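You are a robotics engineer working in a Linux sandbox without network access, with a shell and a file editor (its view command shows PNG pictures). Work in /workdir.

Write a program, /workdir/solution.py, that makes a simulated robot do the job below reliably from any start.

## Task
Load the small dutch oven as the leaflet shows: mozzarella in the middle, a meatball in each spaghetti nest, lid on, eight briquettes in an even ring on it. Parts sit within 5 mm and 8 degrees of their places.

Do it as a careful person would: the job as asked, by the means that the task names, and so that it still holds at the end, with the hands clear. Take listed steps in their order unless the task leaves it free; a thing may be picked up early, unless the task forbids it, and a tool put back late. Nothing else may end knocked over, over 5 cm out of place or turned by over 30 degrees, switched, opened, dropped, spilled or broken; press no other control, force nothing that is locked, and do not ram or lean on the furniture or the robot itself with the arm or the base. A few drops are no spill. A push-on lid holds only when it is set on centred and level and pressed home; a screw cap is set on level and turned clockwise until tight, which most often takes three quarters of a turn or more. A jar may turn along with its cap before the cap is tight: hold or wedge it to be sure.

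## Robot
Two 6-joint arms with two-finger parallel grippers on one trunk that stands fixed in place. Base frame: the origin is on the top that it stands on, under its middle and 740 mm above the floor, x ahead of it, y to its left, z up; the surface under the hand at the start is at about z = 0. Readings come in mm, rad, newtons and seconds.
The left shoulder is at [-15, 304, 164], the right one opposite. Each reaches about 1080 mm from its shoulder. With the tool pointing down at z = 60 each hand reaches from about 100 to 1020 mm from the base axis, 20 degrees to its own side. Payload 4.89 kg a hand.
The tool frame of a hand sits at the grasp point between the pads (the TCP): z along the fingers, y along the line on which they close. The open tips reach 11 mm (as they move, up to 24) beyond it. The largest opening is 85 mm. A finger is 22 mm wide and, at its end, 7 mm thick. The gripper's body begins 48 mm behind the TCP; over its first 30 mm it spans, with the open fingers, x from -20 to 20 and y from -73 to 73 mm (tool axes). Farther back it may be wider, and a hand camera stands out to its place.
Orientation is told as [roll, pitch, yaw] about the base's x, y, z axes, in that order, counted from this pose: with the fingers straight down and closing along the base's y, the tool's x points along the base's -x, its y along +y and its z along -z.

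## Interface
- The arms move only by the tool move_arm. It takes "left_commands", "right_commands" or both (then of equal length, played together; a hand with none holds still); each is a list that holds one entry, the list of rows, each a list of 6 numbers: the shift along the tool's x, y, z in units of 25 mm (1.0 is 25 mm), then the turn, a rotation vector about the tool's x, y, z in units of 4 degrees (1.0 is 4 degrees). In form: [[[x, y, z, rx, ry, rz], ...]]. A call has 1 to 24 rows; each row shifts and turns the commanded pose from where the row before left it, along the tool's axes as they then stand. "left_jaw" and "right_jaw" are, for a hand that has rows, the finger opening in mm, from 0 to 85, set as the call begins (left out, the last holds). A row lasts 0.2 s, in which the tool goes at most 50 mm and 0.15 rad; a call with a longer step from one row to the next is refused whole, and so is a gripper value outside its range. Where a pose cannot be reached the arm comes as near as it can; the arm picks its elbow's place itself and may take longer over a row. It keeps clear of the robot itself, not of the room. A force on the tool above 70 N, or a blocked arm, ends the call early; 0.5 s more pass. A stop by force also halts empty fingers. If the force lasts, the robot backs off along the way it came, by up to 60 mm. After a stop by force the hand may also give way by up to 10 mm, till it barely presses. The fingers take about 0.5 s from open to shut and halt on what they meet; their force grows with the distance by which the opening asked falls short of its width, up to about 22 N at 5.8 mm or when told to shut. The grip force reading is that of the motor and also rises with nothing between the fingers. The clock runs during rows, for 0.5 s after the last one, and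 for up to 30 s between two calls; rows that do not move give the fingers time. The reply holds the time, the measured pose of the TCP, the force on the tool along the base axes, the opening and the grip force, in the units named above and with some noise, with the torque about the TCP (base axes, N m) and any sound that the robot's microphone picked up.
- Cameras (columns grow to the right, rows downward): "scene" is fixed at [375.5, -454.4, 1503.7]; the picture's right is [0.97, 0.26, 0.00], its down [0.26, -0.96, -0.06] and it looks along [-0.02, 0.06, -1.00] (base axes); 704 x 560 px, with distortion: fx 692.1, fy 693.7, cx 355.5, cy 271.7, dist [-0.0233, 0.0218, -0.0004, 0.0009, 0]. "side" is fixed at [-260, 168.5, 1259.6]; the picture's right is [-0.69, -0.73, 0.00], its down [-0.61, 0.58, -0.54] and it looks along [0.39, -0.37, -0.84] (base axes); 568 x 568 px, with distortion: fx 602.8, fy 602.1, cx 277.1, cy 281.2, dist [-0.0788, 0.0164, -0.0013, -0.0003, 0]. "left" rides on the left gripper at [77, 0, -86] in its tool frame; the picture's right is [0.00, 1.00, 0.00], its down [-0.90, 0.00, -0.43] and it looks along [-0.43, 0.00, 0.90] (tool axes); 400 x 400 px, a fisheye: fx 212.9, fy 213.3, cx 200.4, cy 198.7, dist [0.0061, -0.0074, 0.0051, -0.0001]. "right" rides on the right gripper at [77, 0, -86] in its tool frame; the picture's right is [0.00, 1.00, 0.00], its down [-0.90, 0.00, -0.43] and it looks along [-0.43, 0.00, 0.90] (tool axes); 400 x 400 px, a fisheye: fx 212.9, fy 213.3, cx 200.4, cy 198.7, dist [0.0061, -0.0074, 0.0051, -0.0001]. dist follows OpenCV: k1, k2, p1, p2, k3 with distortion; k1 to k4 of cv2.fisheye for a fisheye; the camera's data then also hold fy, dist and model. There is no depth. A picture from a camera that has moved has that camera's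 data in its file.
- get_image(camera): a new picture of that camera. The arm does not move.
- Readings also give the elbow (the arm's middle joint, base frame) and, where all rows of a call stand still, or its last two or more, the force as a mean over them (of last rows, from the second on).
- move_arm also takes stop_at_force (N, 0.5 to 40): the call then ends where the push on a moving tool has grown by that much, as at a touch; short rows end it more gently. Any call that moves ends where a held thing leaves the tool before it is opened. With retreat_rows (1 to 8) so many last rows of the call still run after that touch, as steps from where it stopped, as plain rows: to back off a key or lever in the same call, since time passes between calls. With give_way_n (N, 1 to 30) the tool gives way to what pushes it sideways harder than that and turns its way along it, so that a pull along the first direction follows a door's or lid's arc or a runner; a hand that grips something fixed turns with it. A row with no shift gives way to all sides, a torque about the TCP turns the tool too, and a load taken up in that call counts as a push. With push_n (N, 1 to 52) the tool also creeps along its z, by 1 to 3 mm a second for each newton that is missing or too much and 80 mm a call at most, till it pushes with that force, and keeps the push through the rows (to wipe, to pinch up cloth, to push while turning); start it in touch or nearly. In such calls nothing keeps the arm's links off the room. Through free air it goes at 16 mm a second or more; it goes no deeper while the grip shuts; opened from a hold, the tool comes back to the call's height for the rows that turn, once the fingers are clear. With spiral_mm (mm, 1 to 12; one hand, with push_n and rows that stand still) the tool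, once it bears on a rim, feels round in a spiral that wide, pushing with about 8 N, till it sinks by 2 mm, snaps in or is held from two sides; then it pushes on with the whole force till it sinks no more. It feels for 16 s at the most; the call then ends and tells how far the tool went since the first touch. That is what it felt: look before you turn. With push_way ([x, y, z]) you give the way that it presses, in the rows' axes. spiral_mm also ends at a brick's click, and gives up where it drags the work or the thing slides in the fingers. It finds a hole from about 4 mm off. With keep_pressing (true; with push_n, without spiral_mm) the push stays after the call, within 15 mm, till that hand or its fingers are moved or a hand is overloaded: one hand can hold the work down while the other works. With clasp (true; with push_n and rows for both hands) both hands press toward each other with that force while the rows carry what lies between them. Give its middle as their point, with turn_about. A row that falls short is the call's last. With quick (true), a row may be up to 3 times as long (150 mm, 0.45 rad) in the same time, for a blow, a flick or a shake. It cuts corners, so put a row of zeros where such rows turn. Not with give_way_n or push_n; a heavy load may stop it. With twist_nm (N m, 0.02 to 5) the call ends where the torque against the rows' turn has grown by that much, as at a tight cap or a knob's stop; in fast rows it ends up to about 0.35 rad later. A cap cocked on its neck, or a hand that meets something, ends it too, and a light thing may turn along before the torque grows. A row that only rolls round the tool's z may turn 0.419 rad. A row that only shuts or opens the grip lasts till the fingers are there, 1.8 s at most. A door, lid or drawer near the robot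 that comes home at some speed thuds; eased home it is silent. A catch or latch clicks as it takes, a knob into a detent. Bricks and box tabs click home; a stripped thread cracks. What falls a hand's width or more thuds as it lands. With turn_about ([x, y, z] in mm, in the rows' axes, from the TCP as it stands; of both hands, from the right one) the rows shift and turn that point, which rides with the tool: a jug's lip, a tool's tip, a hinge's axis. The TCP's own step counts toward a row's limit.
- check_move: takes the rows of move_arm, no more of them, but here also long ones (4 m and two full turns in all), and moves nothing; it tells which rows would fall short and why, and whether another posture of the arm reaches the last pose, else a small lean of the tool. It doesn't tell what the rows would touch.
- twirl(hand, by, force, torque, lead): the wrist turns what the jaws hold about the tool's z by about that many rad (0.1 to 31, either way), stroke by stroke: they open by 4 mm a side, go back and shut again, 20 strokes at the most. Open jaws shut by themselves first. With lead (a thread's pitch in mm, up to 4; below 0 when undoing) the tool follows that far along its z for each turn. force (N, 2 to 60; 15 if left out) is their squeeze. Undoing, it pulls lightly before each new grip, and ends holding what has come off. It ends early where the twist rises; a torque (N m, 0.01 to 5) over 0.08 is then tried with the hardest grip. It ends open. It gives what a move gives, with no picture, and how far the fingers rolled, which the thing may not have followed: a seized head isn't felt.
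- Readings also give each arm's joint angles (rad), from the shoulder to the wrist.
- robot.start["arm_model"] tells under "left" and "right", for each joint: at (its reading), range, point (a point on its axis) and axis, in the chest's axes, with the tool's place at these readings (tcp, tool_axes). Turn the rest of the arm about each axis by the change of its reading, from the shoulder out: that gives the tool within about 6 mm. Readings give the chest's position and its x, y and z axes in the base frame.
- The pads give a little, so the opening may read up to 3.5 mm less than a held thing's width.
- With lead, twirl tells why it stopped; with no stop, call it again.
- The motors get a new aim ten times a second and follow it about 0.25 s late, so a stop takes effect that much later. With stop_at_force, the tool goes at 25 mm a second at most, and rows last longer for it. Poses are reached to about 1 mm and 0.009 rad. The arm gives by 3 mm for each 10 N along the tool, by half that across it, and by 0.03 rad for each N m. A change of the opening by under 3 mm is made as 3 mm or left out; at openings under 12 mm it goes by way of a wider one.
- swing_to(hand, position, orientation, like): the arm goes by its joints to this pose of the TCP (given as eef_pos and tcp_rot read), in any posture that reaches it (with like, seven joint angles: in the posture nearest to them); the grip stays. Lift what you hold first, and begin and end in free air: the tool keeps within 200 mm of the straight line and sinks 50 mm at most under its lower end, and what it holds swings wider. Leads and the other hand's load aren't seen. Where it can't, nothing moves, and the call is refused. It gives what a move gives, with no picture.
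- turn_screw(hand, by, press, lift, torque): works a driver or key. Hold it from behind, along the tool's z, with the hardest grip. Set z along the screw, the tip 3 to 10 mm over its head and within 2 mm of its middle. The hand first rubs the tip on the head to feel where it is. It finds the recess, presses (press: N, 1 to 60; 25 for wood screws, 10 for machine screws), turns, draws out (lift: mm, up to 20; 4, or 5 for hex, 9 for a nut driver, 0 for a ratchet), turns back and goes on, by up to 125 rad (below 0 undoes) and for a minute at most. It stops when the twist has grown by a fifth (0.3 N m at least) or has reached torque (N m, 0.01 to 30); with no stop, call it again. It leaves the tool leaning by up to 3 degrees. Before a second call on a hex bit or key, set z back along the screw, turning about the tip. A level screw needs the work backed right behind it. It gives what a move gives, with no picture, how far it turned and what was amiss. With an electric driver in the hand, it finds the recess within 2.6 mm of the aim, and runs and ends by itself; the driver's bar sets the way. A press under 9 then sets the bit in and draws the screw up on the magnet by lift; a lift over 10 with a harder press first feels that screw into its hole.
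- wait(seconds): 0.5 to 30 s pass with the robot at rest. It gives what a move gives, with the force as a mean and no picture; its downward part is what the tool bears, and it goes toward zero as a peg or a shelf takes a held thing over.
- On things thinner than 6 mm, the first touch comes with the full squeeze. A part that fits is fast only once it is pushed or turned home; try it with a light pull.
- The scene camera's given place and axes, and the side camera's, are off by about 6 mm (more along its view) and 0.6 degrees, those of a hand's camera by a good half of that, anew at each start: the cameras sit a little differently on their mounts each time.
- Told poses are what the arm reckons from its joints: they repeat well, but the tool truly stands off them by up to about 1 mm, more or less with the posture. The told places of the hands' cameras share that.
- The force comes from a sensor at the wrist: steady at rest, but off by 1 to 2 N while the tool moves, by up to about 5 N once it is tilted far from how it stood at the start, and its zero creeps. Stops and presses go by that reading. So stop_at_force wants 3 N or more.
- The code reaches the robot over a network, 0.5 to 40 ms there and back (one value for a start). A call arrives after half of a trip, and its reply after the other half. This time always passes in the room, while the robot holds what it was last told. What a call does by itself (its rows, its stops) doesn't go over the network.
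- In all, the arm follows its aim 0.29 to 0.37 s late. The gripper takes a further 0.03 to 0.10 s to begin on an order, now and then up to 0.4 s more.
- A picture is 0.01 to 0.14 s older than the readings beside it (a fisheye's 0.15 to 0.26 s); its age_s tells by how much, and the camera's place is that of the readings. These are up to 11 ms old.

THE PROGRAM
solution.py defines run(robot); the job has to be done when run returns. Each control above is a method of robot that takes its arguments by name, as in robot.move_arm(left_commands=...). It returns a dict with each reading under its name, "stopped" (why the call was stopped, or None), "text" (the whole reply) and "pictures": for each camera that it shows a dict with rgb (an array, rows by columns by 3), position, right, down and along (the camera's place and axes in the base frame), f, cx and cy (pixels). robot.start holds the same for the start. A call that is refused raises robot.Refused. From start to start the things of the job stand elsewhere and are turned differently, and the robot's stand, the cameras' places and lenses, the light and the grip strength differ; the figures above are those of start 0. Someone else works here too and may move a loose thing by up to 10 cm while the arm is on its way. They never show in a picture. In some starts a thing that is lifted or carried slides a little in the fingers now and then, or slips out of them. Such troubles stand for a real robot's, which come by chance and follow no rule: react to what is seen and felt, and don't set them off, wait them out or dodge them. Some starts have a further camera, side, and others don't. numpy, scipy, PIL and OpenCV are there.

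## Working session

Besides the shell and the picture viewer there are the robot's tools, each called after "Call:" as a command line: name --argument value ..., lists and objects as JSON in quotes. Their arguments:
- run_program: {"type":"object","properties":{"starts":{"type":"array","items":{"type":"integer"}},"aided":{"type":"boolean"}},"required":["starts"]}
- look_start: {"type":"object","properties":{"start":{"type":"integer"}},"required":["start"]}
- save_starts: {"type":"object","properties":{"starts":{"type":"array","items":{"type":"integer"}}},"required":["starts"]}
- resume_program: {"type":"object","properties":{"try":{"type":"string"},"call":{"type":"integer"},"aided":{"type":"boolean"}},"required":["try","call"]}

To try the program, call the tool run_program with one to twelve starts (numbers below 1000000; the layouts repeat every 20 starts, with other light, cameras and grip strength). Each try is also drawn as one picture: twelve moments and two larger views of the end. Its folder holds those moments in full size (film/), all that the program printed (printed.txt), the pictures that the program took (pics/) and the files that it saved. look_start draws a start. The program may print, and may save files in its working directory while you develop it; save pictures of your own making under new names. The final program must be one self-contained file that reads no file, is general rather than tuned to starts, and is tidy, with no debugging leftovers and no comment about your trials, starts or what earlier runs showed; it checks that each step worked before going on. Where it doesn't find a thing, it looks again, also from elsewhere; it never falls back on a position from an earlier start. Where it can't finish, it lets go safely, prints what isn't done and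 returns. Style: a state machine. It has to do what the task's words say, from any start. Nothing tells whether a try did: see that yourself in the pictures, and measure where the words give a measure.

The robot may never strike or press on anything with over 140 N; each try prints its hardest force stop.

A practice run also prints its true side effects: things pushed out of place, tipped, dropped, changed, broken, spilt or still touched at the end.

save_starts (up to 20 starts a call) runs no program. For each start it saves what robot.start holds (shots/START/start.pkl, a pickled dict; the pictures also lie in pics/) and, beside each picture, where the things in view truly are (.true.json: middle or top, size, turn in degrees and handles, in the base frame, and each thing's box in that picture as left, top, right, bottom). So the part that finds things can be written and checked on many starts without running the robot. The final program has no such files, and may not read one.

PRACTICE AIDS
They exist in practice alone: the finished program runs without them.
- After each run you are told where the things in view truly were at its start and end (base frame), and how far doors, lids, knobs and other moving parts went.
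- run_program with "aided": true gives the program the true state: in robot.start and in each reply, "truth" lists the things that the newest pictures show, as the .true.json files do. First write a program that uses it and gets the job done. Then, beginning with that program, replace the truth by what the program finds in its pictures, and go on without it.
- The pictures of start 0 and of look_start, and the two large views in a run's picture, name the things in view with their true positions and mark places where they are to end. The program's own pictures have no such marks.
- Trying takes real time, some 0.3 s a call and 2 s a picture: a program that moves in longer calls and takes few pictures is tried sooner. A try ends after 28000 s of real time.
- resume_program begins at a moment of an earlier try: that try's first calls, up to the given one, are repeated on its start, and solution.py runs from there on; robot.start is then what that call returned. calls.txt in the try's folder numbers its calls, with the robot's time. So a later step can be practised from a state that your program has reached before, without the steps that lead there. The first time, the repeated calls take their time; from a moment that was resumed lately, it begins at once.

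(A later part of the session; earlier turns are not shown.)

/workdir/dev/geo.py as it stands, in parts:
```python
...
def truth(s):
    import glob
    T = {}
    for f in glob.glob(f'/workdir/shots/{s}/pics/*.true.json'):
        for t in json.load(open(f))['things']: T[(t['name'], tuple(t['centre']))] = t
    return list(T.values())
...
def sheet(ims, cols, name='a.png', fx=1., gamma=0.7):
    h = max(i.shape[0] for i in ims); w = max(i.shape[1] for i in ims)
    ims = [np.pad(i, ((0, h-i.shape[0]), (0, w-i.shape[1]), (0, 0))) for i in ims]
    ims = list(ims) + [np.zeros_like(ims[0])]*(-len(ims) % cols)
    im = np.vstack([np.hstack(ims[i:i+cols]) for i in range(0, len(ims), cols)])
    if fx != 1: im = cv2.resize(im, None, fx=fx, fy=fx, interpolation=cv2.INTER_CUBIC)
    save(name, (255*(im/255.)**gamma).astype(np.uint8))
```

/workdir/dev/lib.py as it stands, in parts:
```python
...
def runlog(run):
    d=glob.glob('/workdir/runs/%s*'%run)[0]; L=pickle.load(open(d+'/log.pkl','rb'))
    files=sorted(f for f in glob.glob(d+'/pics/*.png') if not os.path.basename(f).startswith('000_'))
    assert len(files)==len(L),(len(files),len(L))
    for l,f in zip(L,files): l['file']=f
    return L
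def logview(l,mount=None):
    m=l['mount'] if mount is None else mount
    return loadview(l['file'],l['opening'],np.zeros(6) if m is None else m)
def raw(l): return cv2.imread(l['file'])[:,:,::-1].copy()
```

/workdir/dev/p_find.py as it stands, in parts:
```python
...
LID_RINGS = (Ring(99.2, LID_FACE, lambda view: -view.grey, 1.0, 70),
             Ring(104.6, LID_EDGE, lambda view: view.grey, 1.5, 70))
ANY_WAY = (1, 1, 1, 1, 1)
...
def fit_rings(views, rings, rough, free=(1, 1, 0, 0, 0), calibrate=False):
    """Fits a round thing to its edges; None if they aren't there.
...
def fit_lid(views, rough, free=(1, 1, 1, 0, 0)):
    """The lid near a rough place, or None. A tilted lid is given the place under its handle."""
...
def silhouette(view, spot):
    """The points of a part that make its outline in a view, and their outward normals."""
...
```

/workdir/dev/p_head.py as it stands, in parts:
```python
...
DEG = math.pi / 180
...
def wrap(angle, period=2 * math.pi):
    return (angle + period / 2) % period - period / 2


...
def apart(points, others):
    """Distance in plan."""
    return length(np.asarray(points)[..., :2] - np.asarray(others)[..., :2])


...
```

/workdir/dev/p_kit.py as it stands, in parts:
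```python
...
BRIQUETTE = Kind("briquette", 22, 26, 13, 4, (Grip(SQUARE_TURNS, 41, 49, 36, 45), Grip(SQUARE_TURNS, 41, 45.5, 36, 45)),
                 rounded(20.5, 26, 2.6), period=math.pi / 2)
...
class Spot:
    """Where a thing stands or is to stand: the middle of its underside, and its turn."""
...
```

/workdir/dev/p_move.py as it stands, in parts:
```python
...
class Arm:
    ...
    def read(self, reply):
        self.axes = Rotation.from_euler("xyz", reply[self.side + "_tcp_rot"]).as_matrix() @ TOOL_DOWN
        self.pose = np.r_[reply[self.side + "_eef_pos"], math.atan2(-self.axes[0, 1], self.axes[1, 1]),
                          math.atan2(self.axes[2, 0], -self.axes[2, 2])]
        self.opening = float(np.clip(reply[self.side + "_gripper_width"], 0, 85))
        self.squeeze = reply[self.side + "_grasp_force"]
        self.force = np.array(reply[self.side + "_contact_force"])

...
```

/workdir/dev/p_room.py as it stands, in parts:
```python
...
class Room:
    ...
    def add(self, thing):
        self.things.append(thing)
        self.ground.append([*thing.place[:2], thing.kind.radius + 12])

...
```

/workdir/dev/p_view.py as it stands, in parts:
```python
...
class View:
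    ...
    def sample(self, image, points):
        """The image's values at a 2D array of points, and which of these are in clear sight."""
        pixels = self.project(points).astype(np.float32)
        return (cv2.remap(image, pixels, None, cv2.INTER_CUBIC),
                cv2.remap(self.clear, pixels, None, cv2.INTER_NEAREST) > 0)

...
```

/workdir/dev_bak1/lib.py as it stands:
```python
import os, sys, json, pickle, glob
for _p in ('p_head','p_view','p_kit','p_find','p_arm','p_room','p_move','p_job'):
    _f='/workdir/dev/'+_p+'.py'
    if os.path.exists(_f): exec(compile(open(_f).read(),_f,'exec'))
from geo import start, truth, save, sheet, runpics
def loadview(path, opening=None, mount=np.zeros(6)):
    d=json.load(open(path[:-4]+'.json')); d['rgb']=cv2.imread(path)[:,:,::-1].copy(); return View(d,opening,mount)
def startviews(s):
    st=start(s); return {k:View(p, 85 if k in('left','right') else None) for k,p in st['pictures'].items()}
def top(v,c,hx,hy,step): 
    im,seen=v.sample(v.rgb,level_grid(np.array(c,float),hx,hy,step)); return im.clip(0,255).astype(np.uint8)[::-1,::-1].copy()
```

View /workdir/pics/a.png

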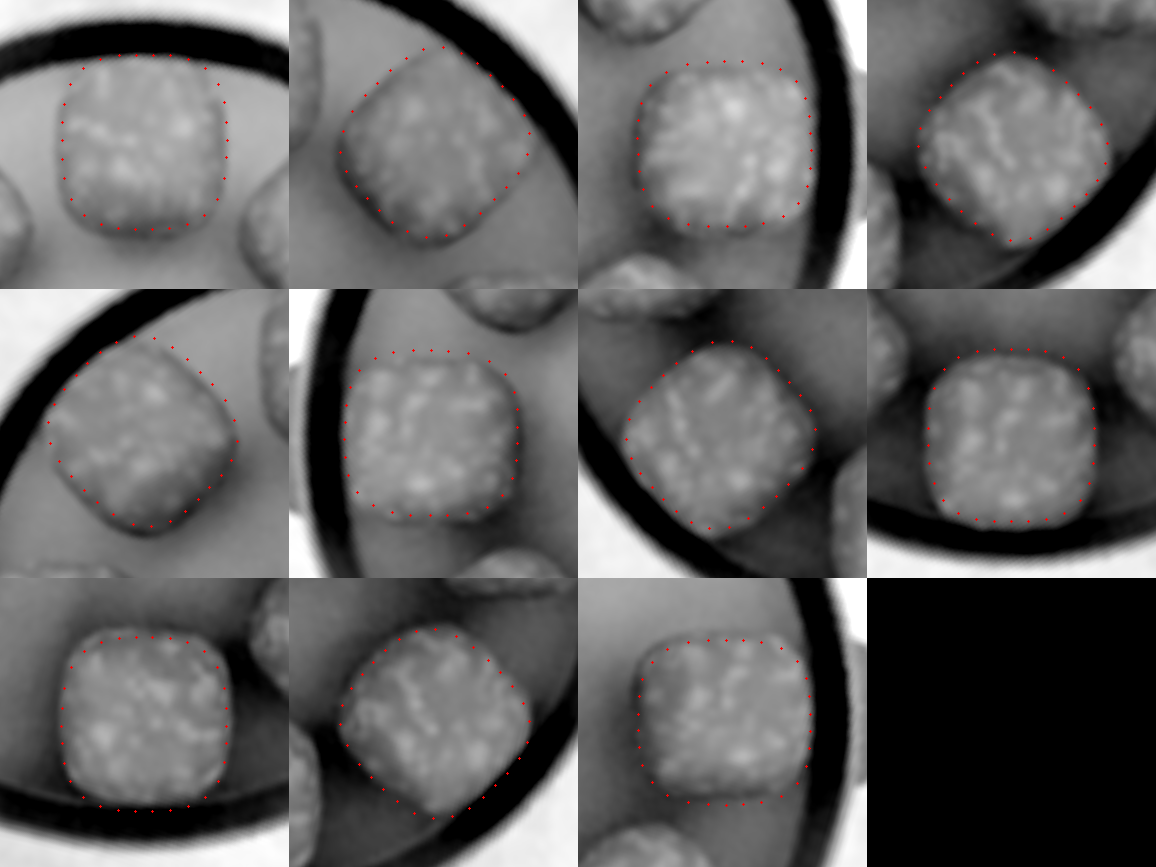

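```bash
cd /workdir/dev && cat > t31.py <<'E'
from lib import *
np.set_printoptions(precision=2, suppress=True, linewidth=200)
offs=np.arange(-6,6.01,0.5)
for run in ('012_start13','012_start17'):
    P={}
    for l in runlog(run):
        if l['state']!='inspect': continue
        b=[t for t in l['truth'] or [] if 'briq' in t['name'] and 121<t['centre'][2]<125]
        if not b: continue
        v=logview(l)
        for t in b:
            s=Spot(np.array([*t['centre'][:2],110.2]),t['yaw']*DEG,BRIQUETTE)
            pts,n=silhouette(v,s)
            val,seen=v.sample(v.shade,pts[:,None]+n[:,None]*offs[:,None])
            out=(s.place-l['oven'][0])[:2]; out/=np.linalg.norm(out)
            c=n[:,:2]@out
            for name,m in (('rim',c>0.8),('side',abs(c)<0.5),('in',c<-0.8)):
                P.setdefault(name,[]).append((val-val[:,:1])[m&seen.all(1)])
    print(offs)
    for k,p in P.items():
        p=np.concatenate(p); print(run,k,len(p)); print((p.mean(0)*100).round(0).astype(int))
E
python t31.py
```

```text
[-6.  -5.5 -5.  -4.5 -4.  -3.5 -3.  -2.5 -2.  -1.5 -1.  -0.5  0.   0.5  1.   1.5  2.   2.5  3.   3.5  4.   4.5  5.   5.5  6. ]
012_start13 rim 468
[   0   -1   -3   -5   -7   -9  -10  -12  -14  -17  -21  -28  -37  -49  -64  -79  -94 -105 -114 -118 -120 -120 -119 -118 -117]
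012_start13 side 936
[  0  -2  -3  -5  -7  -9 -10 -12 -14 -16 -18 -20 -23 -25 -28 -31 -32 -33 -33 -32 -32 -31 -31 -30 -30]
012_start13 in 468
[  0  -2  -4  -6  -8 -11 -13 -17 -20 -25 -29 -33 -35 -37 -36 -35 -32 -30 -27 -25 -24 -22 -20 -19 -17]
[-6.  -5.5 -5.  -4.5 -4.  -3.5 -3.  -2.5 -2.  -1.5 -1.  -0.5  0.   0.5  1.   1.5  2.   2.5  3.   3.5  4.   4.5  5.   5.5  6. ]
012_start17 rim 714
[  0  -1  -3  -4  -6  -9 -12 -16 -22 -31 -41 -53 -66 -77 -86 -92 -95 -95 -94 -91 -88 -84 -80 -75 -69]
012_start17 side 1380
[  0  -1  -3  -4  -6  -8 -10 -12 -15 -18 -21 -25 -29 -33 -36 -39 -40 -41 -42 -42 -41 -41 -40 -40 -39]
012_start17 in 714
[  0  -1  -3  -5  -7  -9 -11 -13 -16 -19 -22 -25 -29 -32 -35 -37 -39 -38 -37 -36 -34 -32 -31 -30 -28]
```

```bash
cd /workdir/dev && cat > t32.py <<'E'
from lib import *
np.set_printoptions(precision=1, suppress=True, linewidth=200)
ims=[]
for run in ('012_start13','012_start17','012_start0','012_start9','012_start5'):
    L=runlog(run); k=0
    for i,l in enumerate(L):
        if l['thing'] and l['thing'][0]=='lid' and l['state'] in('place','pick'):
            t=[t for t in l['truth'] if 'lid' in t['name']]
            if not t: continue
            t=t[0]
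            print(run,i,l['state'],l['pose'][:3],(l['pose'][3:]/DEG),t['centre'],t['tilt'],t['yaw'],l['opening'])
            if (run,l['state']) not in [(a,b) for a,b,_ in ims]: ims.append((run,l['state'],raw(l)))
sheet([im for _,_,im in ims if im is not None][:8],4,fx=0.8,gamma=0.6)
E
python t32.py
```

```text
012_start13 68 pick [ 345.9 -390.9   88.6] [15.1  7. ] [347.0, -392.0, 26.0] 0 15.0 33.9
012_start13 69 place [323.6 -99.9 202.7] [90.4  6.7] [324.0, -100.0, 174.0] 0 90.0 13.6
012_start13 72 pick [325.2 -97.1 187.6] [-89.5   7. ] [325.0, -97.0, 124.0] 0 90.0 33.9
012_start13 73 place [ 346.4 -389.8   88.7] [14.9  6.8] [345.0, -390.0, 55.0] 1 -165.0 14.0
012_start13 76 pick [ 345.4 -391.1   88.6] [15.7  6.9] [345.0, -391.0, 26.0] 0 -165.0 34.3
012_start13 77 place [324.6 -99.5 203.2] [90.2  6.7] [325.0, -99.0, 175.0] 1 -90.0 13.6
012_start13 80 pick [ 323.  -106.1  187.8] [-90.2   7.2] [325.0, -100.0, 124.0] 0 -90.0 33.9
012_start17 42 pick [ 187.1 -796.8   87.6] [-19.1  28.3] [183.0, -797.0, 26.0] 0 161.0 34.5
012_start17 43 place [ 327.1 -495.6  201.5] [90.1 27.8] [327.0, -501.0, 174.0] 0 -90.0 14.0
012_start17 46 pick [ 326.1 -497.5  184.5] [90.1 48.9] [327.0, -502.0, 124.0] 0 -90.0 34.0
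012_start17 49 pick [ 326.1 -496.8  185. ] [90. 49.] [327.0, -502.0, 124.0] 0 -90.0 34.5
012_start17 50 place [ 191.  -799.3   85.4] [-18.7  48.4] [175.0, -794.0, 56.0] 20 161.0 14.0
012_start17 54 pick [ 208.5 -804.5   87.4] [-17.9  20.7] [205.0, -805.0, 26.0] 0 161.0 34.0
012_start17 58 pick [ 208.5 -803.9   87.6] [-18.2  28.2] [204.0, -804.0, 26.0] 0 162.0 34.0
012_start17 59 place [ 328.7 -495.7  202.6] [90.  27.8] [329.0, -501.0, 176.0] 0 -90.0 14.0
012_start0 42 pick [ 338.1 -655.3   84.7] [13.4 28.3] [337.0, -656.0, 26.0] 0 104.0 68.5
012_start0 45 pick [ 338.8 -654.8   83.9] [14.4 28. ] [337.0, -656.0, 26.0] 0 104.0 68.5
012_start0 46 place [ 326.9 -399.6  199.2] [ 0.4 27.6] [325.0, -399.0, 176.0] 0 90.0 52.0
012_start0 49 pick [ 328.3 -391.6  183.2] [-0.1 42.2] [323.0, -399.0, 124.0] 0 90.0 68.5
012_start0 52 pick [ 323.7 -404.1  183.7] [ 0.7 41.8] [323.0, -399.0, 124.0] 0 90.0 68.5
012_start0 55 pick [ 347.3 -399.7  178.8] [ 0.1 28.3] [323.0, -399.0, 124.0] 0 90.0 68.5
012_start0 60 pick [ 357.8 -398.2  197. ] [98.6 20.5] [323.0, -399.0, 124.0] 0 90.0 68.5
012_start9 47 pick [ 332.8 -508.3   83.1] [55. 35.] [331.0, -510.0, 26.0] 0 144.0 68.3
012_start9 48 place [ 279.7 -250.6  198. ] [ 0.6 35.1] [277.0, -251.0, 176.0] 1 90.0 52.1
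012_start5 42 pick [ 266.6 -317.5   86.9] [92.2 21.1] [268.0, -320.0, 26.0] 0 -87.0 34.0
012_start5 43 place [327.8   2.7 200.1] [89.4 21.3] [328.0, -3.0, 174.0] 1 -91.0 13.9
012_start5 46 pick [325.3 -10.9 186.2] [-91.  21.] [326.0, -1.0, 124.0] 0 -91.0 34.0
012_start5 49 pick [327.4   1.2 186. ] [-90.6  21.2] [326.0, -1.0, 124.0] 0 -91.0 34.0
012_start5 52 pick [325.4  -6.3 186.1] [89.4 20.9] [326.0, -1.0, 124.0] 0 -91.0 34.0
012_start5 55 pick [328.4   7.3 186.3] [89.3 20.8] [326.0, -1.0, 124.0] 0 -91.0 34.0
012_start5 58 pick [325.1 -12.3 185.7] [-89.3  20.8] [326.0, -1.0, 124.0] 0 -91.0 34.0
012_start5 61 pick [327.4   8.7 185.3] [89.  21.3] [326.0, -1.0, 124.0] 0 -91.0 34.0
012_start5 64 pick [325.2  -7.6 186.3] [90.2 21.3] [326.0, -1.0, 124.0] 0 -91.0 34.0
```

View /workdir/pics/a.png

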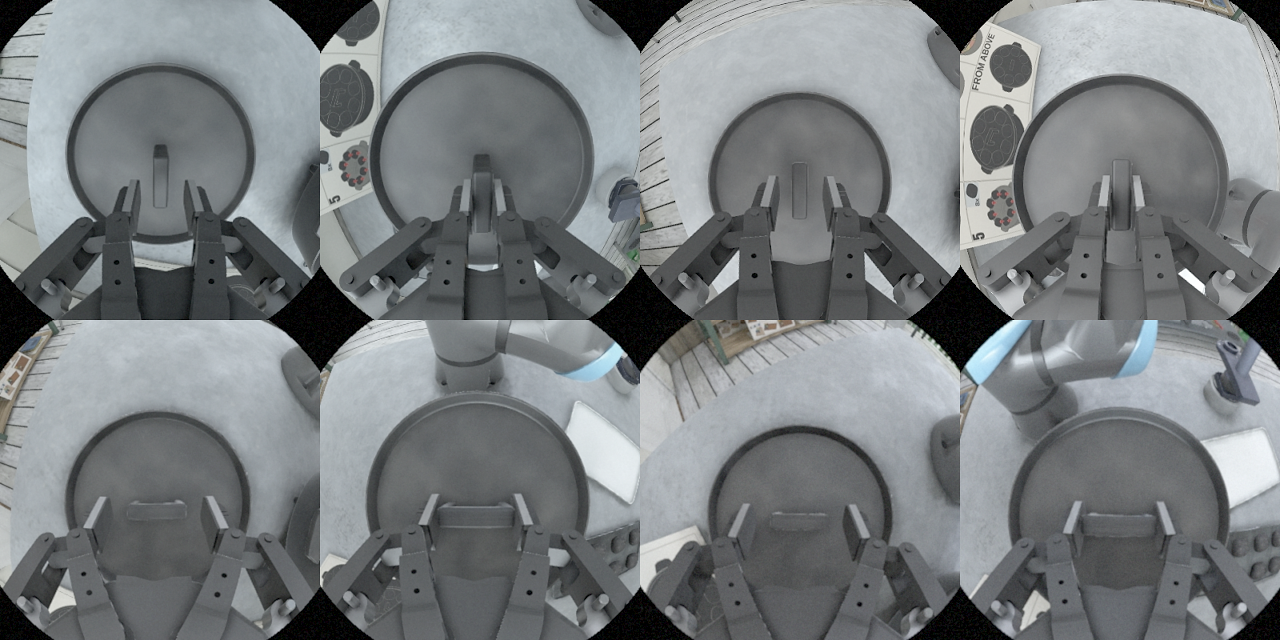

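```bash
cd /workdir/dev && cat > t33.py <<'E'
from lib import *
np.set_printoptions(precision=1, suppress=True, linewidth=200)
for run in ('012_start13','012_start17','012_start0','012_start9','012_start5'):
    L=runlog(run); last=None; seen=set()
    for i,l in enumerate(L):
        t=[t for t in l['truth'] or [] if 'lid' in t['name']]
        if not(t and l['thing'] and l['thing'][0]=='lid' and l['state'] in('place','pick','approach','inspect')): continue
        t=t[0]; key=(l['state'],tuple(t['centre']))
        v=logview(l); P=np.array([*t['centre'][:2],t['foot_top_z'][0]])
        if l['state']=='approach': last=v
        if key in seen: continue
        seen.add(key)
        out=[]
        for views in ([v],[last,v]) if l['state']=='pick' else ([v],):
            for free in ((1,1,1,0,0),ANY_WAY):
                f=fit_rings(views,LID_RINGS,P+[2,-2,1],free)
                out.append('None' if f is None else '%s%s'%(f[0]-P,' t%.1f'%(math.acos(f[1][2,2])/DEG) if free[3] else ''))
        f=fit_lid([v],P)
        print(run[4:],i,l['state'][:5],'z%.0f'%P[2],'T%d'%t['tilt'],'lean%.0f'%(l['pose'][4]/DEG),*out,'yaw %.1f'%(wrap(f.yaw-t['yaw']*DEG,math.pi)/DEG) if f else '')
E
python t33.py
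```

```text
Traceback (most recent call last):
  File "/workdir/dev/t33.py", line 16, in <module>
    f=fit_rings(views,LID_RINGS,P+[2,-2,1],free)
  File "/workdir/dev/p_find.py", line 84, in fit_rings
    images = [[ring.feature(view) for ring in rings] for view in views]
               ~~~~~~~~~~~~^^^^^^
  File "/workdir/dev/p_find.py", line 66, in <lambda>
    LID_RINGS = (Ring(99.2, LID_FACE, lambda view: -view.grey, 1.0, 70),
                                                    ^^^^^^^^^
AttributeError: 'NoneType' object has no attribute 'grey'
```

```bash
cd /workdir/dev && python - <<'E'
s=open('t33.py').read()
s=s.replace("""        t=[t for t in l['truth'] or [] if 'lid' in t['name']]
        if not(t and""","""        t=[t for t in l['truth'] or [] if 'lid' in t['name']]
        if l['state']=='approach': last=logview(l)
        if not(t and""").replace("        if l['state']=='approach': last=v\n","")
open('t33.py','w').write(s)
E
python t33.py
```

```text
start13 68 pick z0 T0 lean7 [-1.4 -0.2  0.5] [-1.4 -0.4  0.5] t0.3 [-1.5  0.2  0.4] [-1.6  0.7  0.4] t0.8 yaw -0.5
start13 69 place z148 T0 lean7 [-1.2 -0.5  1.4] [-1.1 -1.3  1.3] t1.8 yaw 0.5
start13 70 inspe z99 T0 lean13 [-1.5 -0.6  0.4] [-0.7 -0.3  0.4] t1.5 yaw 0.5
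start13 71 appro z99 T0 lean13 [-1.8 -0.4  0.6] [-2.6 -1.8  0.7] t3.2 yaw 0.5
start13 72 pick z99 T0 lean7 [-2.   0.8  0.6] [-2.1  1.   0.4] t0.5 [-1.9 -0.   0.5] [-1.9 -0.   0.5] t0.1 yaw 0.5
start13 73 place z27 T1 lean7 [-3.  -1.2  3. ] [-2.5 -1.6  3.1] t1.0 yaw 2.5
start13 74 inspe z0 T0 lean13 None None 
start13 75 appro z0 T0 lean13 [-1.4 -0.1  0.1] [-0.3 -1.1  0.3] t3.0 yaw 0.5
start13 76 pick z0 T0 lean7 [-1.7  0.3  0.6] [-1.5  0.1  0.8] t0.5 [-1.5  0.1  0.4] [-1.3 -0.4  0.4] t1.0 yaw 0.0
start13 77 place z148 T1 lean7 [-2.2 -0.8  2.4] [-1.8 -1.3  2.3] t1.2 yaw 0.0
start13 78 inspe z99 T0 lean13 [-1.7 -0.2  0.4] [-1.9 -2.5  0.3] t3.7 yaw 0.0
start13 79 appro z99 T0 lean13 [-1.7 -0.2  0.6] [-1.5  0.1  0.7] t0.6 yaw 0.0
start13 80 pick z99 T0 lean7 [-2.3  1.   0.7] [-2.4  1.2  0.5] t0.4 [-1.9  0.2  0.6] [-1.4  0.2  0.7] t0.9 yaw 0.0
start17 42 pick z0 T0 lean28 [0.9 1.  0.2] [ 2.9  1.2 -0. ] t4.2 [ 0.6  1.2 -0. ] [ 0.9  1.1 -0.2] t0.9 yaw 0.5
start17 43 place z148 T0 lean28 [-0.2  0.  -0.6] [-0.2  1.7 -0.8] t2.7 yaw 0.0
start17 44 inspe z99 T0 lean13 [-0.6  1.4 -0.1] [-0.3  0.1  0.1] t2.3 yaw 0.0
start17 45 appro z99 T0 lean13 [0.3 0.8 0. ] [ 0.7 -0.9  0.1] t3.6 yaw 0.0
start17 46 pick z99 T0 lean49 [-0.5  0.  -1.5] [ 1.5  6.4 -1.5] t9.0 [ 0.1  0.9 -0.2] [ 1.2  0.5 -0.2] t2.1 yaw 0.0
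start17 50 place z-5 T20 lean48 None None 
start17 51 inspe z0 T0 lean13 None None 
start17 52 appro z0 T0 lean25 [ 0.3  1.1 -0.2] [0.5 0.6 0.2] t1.1 yaw 0.0
start17 54 pick z0 T0 lean21 [ 1.1  0.6 -0.4] [ 2.3  1.2 -0.1] t2.1 [ 0.9  0.9 -0. ] [ 1.5  0.8 -0.2] t1.2 yaw 0.5
start17 56 inspe z0 T0 lean13 None None 
start17 57 appro z0 T0 lean25 [1.2 0.7 0.2] [1.3 0.4 0.1] t0.7 yaw 0.0
start17 58 pick z0 T0 lean28 [ 1.5  0.8 -0.1] [ 3.8  0.2 -0.5] t5.5 [ 1.3  0.8 -0. ] [ 1.5  0.3 -0.2] t1.1 yaw 0.0
start17 59 place z151 T0 lean28 [-0.8  1.  -0.8] [-0.2  2.  -0.9] t1.6 yaw 0.0
start17 60 inspe z99 T0 lean13 [ 0.4  1.  -0.1] [ 0.8 -0.4 -0.1] t2.5 yaw 0.5
start17 61 appro z99 T0 lean13 None None 
start0 41 appro z0 T0 lean13 [-0.3  0.4 -0.6] [ 0.1 -2.6  0.4] t6.4 yaw -0.5
start0 42 pick z0 T0 lean28 [-0.7 -0.4 -1. ] [ 1.9  1.3 -1.4] t7.9 [-0.4  0.1 -0.5] [ 1.6  2.5 -0.4] t6.4 yaw 1.0
start0 43 inspe z0 T0 lean13 None None 
start0 46 place z150 T0 lean28 [-1.9 -1.7  0.1] [ 1.6 -1.5 -0.3] t5.3 yaw 0.5
start0 47 inspe z99 T0 lean13 [-1.1 -1.  -0.2] [0.3 2.7 0.4] t6.7 yaw 0.0
start0 48 appro z99 T0 lean13 [-1.9  0.2  0.1] [-1.5 -3.   1.9] t7.0 yaw 0.0
start0 49 pick z99 T0 lean42 [-3.4 -0.9 -2.7] [ 3.7  1.2 -3.7] t12.9 [-1.7  0.  -0.4] [-1.3  2.  -0.7] t3.8 yaw -0.5
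start9 43 inspe z0 T0 lean13 None None 
start9 44 appro z0 T0 lean37 [ 0.6 -0.5 -1.1] [ 1.  -1.2 -0.9] t1.2 yaw 0.5
start9 45 appro z0 T0 lean25 [-0.  -0.1 -1.2] [ 0.2 -0.9 -0.5] t1.8 yaw -0.5
start9 46 appro z0 T0 lean25 [ 0.2 -0.3 -1.4] [ 0.8 -0.7 -1.1] t1.3 yaw 1.0
start9 47 pick z0 T0 lean35 [ 1.1 -0.5 -0.2] [ 3.4  1.  -0.8] t6.0 [ 0.4 -0.6 -1.2] [ 0.7 -0.8 -1.2] t0.4 yaw 0.0
start9 48 place z149 T1 lean35 [-0.8 -1.6  0.5] [1.2 4.2 1.5] t6.7 yaw -0.5
start9 49 inspe z96 T3 lean13 [-0.1 -3.6  6.1] [-1.1 -7.1  6.9] t6.1 yaw 0.0
start9 50 appro z96 T3 lean13 [-0.9 -3.3  5.8] [ 0.2 -0.1  7.2] t7.0 yaw -0.5
start5 42 pick z0 T0 lean21 [-0.8 -0.2 -0.4] [-0.1  1.  -0.2] t3.0 [-0.9 -0.4 -1. ] [-0.6  0.5 -0.8] t2.0 yaw 0.0
start5 43 place z146 T1 lean21 [-2.2 -0.4  1.8] [-0.9  0.5  1.8] t2.3 yaw 6.0
start5 44 inspe z99 T0 lean13 [-1.1 -0.9 -0.9] [-0.9  2.9 -0.6] t6.4 yaw 0.5
start5 45 appro z99 T0 lean13 [-0.6 -0.7 -0.9] [-0.8  1.4 -0.3] t4.2 yaw -1.0
start5 46 pick z99 T0 lean21 [-0.4 -0.4 -0.9] [ 0.1 -1.5 -0.5] t1.8 [-0.5 -0.6 -0.9] [-0.4 -1.2 -0.8] t1.1 yaw 0.5
```

```bash
cd /workdir/dev && cat > t34.py <<'E'
from lib import *
import sys
np.set_printoptions(precision=1, suppress=True, linewidth=200)
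for run in sys.argv[1:]:
    L=runlog(run); s=int(run.split('start')[1])%20
    known={}
    for i,l in enumerate(L):
        for t in l['truth'] or []:
            c=np.array(t['centre'])
            if c[2]>32: continue
            k=known.setdefault(t['name'],[])
            if not any(apart(c,p)<4 for p,_ in k):
                if i>3 and not any(apart(c,x['centre'])<12 for x in truth(s) if x['name']==t['name']): print(run,i,l['state'],l['thing'] and l['thing'][0],t['name'],c,'tilt',t['tilt'])
                k.append((c,i))
E
python t34.py 012_start0 012_start1 012_start5 012_start9 012_start13 012_start17; grep -n -A14 -B8 "mozzarella isn't" ../runs/012_start9/trace.txt | cut -c1-150 | head -50
```

```text
012_start0 41 approach lid small oven lid [ 337. -656.   26.] tilt 0
012_start1 20 recover nest spaghetti nest [226. 178.  17.] tilt 0
012_start1 41 recover nest spaghetti nest [233. 260.  17.] tilt 0
012_start1 61 recover meatball frozen meatball [146. 233.  18.] tilt 104
012_start9 45 approach lid small oven lid [ 317. -535.   26.] tilt 0
012_start9 46 approach lid small oven lid [ 331. -510.   26.] tilt 0
012_start13 61 recover meatball frozen meatball [146. 233.  18.] tilt 104
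012_start17 51 inspect lid small oven lid [ 205. -805.   26.] tilt 0
13-    pic 4 call 18 right [ 314.5 -289.1  147. ] [-45.   13.2]
14-   oven [ 276.  -250.3    0. ] 0.2 done 0 cpu 0.3
15-APPROACH t=32 call=18 right mozzarella
16-    pic 5 call 21 right [166.6 103.1  94.8] [-15.4  13.1]
17-   thing [111.5 113.1   4. ] q0.93 err [-1.5 -0.9 -0. ]
18-PICK t=37 call=21 right mozzarella
19-      22 jaw 46.0 [166.6 103.   94.8] F [0.4 0.1 0.8] w 45.9 g 0.1  
20-    pic 6 call 25 right [115.4 110.8  72. ] [-30.1  13.9]
21:   SNAG the mozzarella isn't where it was
22-   thing [111.5 113.1   4. ] q0.93 err [-1.5 -0.9 -0. ]
23-RECOVER t=41 call=25 right mozzarella
24-      27 jaw 53.9 [115.4 110.8  71.9] F [ 0.7 -0.2  0.5] w 54.0 g 0.0  
25-INSPECT t=47 call=29 right mozzarella
26-    pic 7 call 32 right [ 255.7 -269.7  154.3] [-134.8    0.1]
27-   oven [ 275.5 -250.5    0. ] 0.2 done 0 cpu 0.3
28-APPROACH t=52 call=32 right mozzarella
29-   thing [111.5 113.1   4. ] q0.93 err [-1.5 -0.9 -0. ]
30-MEASURE t=57 call=34 left mozzarella
31-    pic 8 call 38 left [ 314.9 -210.7  309.8] [44.9 13.2]
32-      check: left hand would fall short: row 11, 12, 13, 14, 15, 16, 17, 18, 19, 20, 21, 22 (row 11: the arm would meet the other arm; short by 5.0
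33-      check: left hand would fall short: row 5, 6, 7, 8, 9, 10, 11, 12, 13, 14, 15, 16, 17, 18, 19, 20, 21, 22, 23, 24 (row 5: the arm would meet t
34-      check: left hand would fall short: row 10, 11, 12, 13, 14, 15, 16, 17, 18, 19 (row 10: the arm would meet the other arm; short by 7.0 mm and 
35-      check: left hand would fall short: row 5, 6, 7, 8, 9, 10, 11, 12, 13, 14, 15, 16, 17, 18, 19, 20, 21, 22, 23 (row 5: the arm would meet the o
```

```bash
cd /workdir/dev && sed -i "s#d=glob.glob('/workdir/runs/%s\*'%run)\[0\]#d='/workdir/runs/'+run#" lib.py && grep -n -m1 -B14 -A3 "no free way" ../runs/012_start1/trace.txt | cut -c1-160; echo; grep -n -m1 -B8 -A3 "no free way" ../runs/012_start9/trace.txt | cut -c1-160;  echo; grep -n -m1 -B7 -A3 "no free way" ../runs/012_start17/trace.txt | cut -c1-160; grep -h "check:" ../runs/012*/trace.txt | sed -E 's/row [0-9, ]+//g' | cut -c1-150 | sort | uniq -c | sort -rn | head; cat t12.py
```

```text
122-      check: left hand would fall short: row 23, 24 (row 23: the arm would meet the other arm; short by 81.0 mm and 0.07 rad; no clear posture reaches the l
123-    pic 30 call 152 left [ 285.9 -417.3  277.7] [45. 25.]
124-   known {'nest': 3, 'meat': 3, 'briq': 8, 'lid': 1}
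125-    pic 31 call 155 left [ 444.8 -397.1  212.1] [90.  24.8]
126-   known {'nest': 3, 'meat': 3, 'briq': 8, 'lid': 1}
127-    pic 32 call 158 left [ 277.1 -176.8  211.1] [45.1 25.4]
128-   known {'nest': 3, 'meat': 3, 'briq': 8, 'lid': 1}
129-    pic 33 call 161 left [ 458.4 -196.4  229. ] [74.8 12.8]
130-   known {'nest': 3, 'meat': 3, 'briq': 8, 'lid': 1}
131-    pic 34 call 164 left [416.8 279.  229.8] [120.1  12.7]
132-   known {'lid': 1, 'meat': 3, 'briq': 8, 'nest': 3}
133-    pic 35 call 168 left [ 311.6 -539.5  207. ] [60.1 49. ]
134-   known {'meat': 3, 'briq': 8, 'nest': 3, 'lid': 1, 'mozz': 1}
135-APPROACH t=298 call=168 left mozzarella
136:   SNAG there is no free way for the left arm
137-RECOVER t=298 call=168 right mozzarella
138-INSPECT t=301 call=169 right mozzarella
139-   SNAG there is no free way for the left arm

208-      meat off goal [-0.4 -0.4  0. ]  q0.80 err [-0.4 -1.   0.9] 
209-      meat off goal [ 0.3 -1.1  0. ]  q0.95 err [2.1 0.5 0.9] 
210-APPROACH t=385 call=218 left lid
211-    pic 42 call 221 left [ 306.6 -508.3  136.1] [74.7 25. ]
212-   thing [ 287.2 -590.5   -0.6] q1.00 err [ 1.2 -1.5 -0.6] y1
213-DRAG t=389 call=221 left lid
214-PICK t=389 call=221 left lid
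215-      222 jaw 34.0 [ 306.4 -508.2  136.1] F [-1.8 -0.5 -0.6] w 34.4 g 0.1  
216:   SNAG there is no free way for the left arm
217-   thing [ 287.2 -590.5   -0.6] q1.00 err [ 1.2 -1.5 -0.6] y1
218-RECOVER t=392 call=222 left lid
219-      224 jaw 42.4 [ 306.4 -508.2  136. ] F [-1.8 -0.5 -0.4] w 42.3 g 0.0  

404-      briq off goal [-0.2 -0.3  0. ] -1 q1.00 err [0. 0. 0.] y0 
405-      briq off goal [-0.8  1.1  0. ] -1 q1.00 err [0. 0. 0.] y0 
406-APPROACH t=670 call=409 right briquette
407-    pic 76 call 412 right [ 510.9 -225.8   96.5] [14.8 12.9]
408-   thing [ 456.8 -239.4    4. ] q1.00 err [1.8 0.6 0. ] y-0
409-PICK t=675 call=412 right briquette
410-      413 jaw 49.0 [ 510.9 -225.7   96.4] F [-0.7 -0.6  0.5] w 49.2 g 0.1  
411:   SNAG there is no free way for the right arm
412-   thing [ 456.8 -239.4    4. ] q1.00 err [1.8 0.6 0. ] y-0
413-RECOVER t=677 call=413 right briquette
414-      415 jaw 57.2 [ 510.9 -225.8   96.4] F [-0.5 -0.6  0.4] w 57.2 g 0.0  
      1       check: left hand would fall short: (: the arm would meet the other arm; short by 9.0 mm and 0.0 rad; no clear posture reaches the last pose from
      1       check: left hand would fall short: (: the arm would meet the other arm; short by 81.0 mm and 0.07 rad; no clear posture reaches the last pose fr
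      1       check: left hand would fall short: (: the arm would meet the other arm; short by 7.0 mm and 0.052 rad; another posture of the arm reaches the la
      1       check: left hand would fall short: (: the arm would meet the other arm; short by 5.0 mm and 0.052 rad; another posture of the arm reaches the la
      1       check: left hand would fall short: (: the arm would meet the other arm; short by 15.0 mm and 0.0 rad; another posture of the
      1       check: left hand would fall short: (: the arm would meet the other arm; short by 12.0 mm and 0.0 rad; another posture of the arm
from lib import *
import time
np.set_printoptions(precision=0,suppress=True,linewidth=200)
RM=pickle.load(open('rooms.pkl','rb')); KN={k.name:k for k in (MOZZARELLA,NEST,MEATBALL,BRIQUETTE,LID)}
class Rb: pass
def setup(s):
    o,lp,ly,T=RM[s]; R=Room(Spot(o),Spot(lp,ly),[Spot(p.copy(),y,KN[k]) for p,y,k in T]); R.ground=[[*t.place[:2],t.kind.radius+12] for t in R.things]+[[*o[:2],130]]
    rb=Rb(); rb.start=start(s); A=[Arm(rb,k,R) for k in('right','left')]; A[0].other,A[1].other=A[1],A[0]
    A[1].choose_rest(); A[1].pose=A[1].rest; A[0].choose_rest(); return R,A
def desc(A,t,g):
    out=[]
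    for a in A:
        c,P,grip=a.best_grip(t,g); i=np.unravel_index(c.argmin(),c.shape)
        out.append('%s%.1f/%d%s'%(a.side[0],c.min(),P[i][4]/DEG+.5*np.sign(P[i][4]),'b' if grip.width==50 else '') if np.isfinite(c.min()) else '-')
    return ','.join(out)
if __name__=='__main__':
  for s in map(int,sys.argv[1:]):
    t0=time.time(); R,A=setup(s); o=R.oven.place; line=[]
    by=lambda k:[t for t in R.things if t.kind is k and apart(t.place,o)>110]
    def do(t,g):
        line.append(t.kind.name[:2]+':'+desc(A,t,g)); t.place=g.place; t.yaw=g.yaw
    do(by(MOZZARELLA)[0],Spot(o+UP*SAUCE_Z,0,MOZZARELLA))
    for k in range(3): do(by(NEST)[0],Spot(o+UP*SAUCE_Z+heading(np.array(k*120*DEG))*NEST_RING,0,NEST))
    for k in range(3): do(by(MEATBALL)[0],Spot(o+UP*(SAUCE_Z+NEST_FLOOR)+heading(np.array(k*120*DEG))*NEST_RING,0,MEATBALL,SAUCE_Z+27))
    do(by(LID)[0],Spot(o+UP*LID_SEAT,np.pi/2,LID))
    for k in range(8): do(by(BRIQUETTE)[0],Spot(o+UP*(LID_SEAT+LID_FACE)+heading(np.array(k*45*DEG))*BRIQUETTE_RING,k*45*DEG,BRIQUETTE,LID_SEAT+LID_FACE+7))
    print(s,[round(a.chain.to_polar(a.rest)[0]/DEG) for a in A],' '.join(line),round(time.time()-t0,1),flush=True)
```

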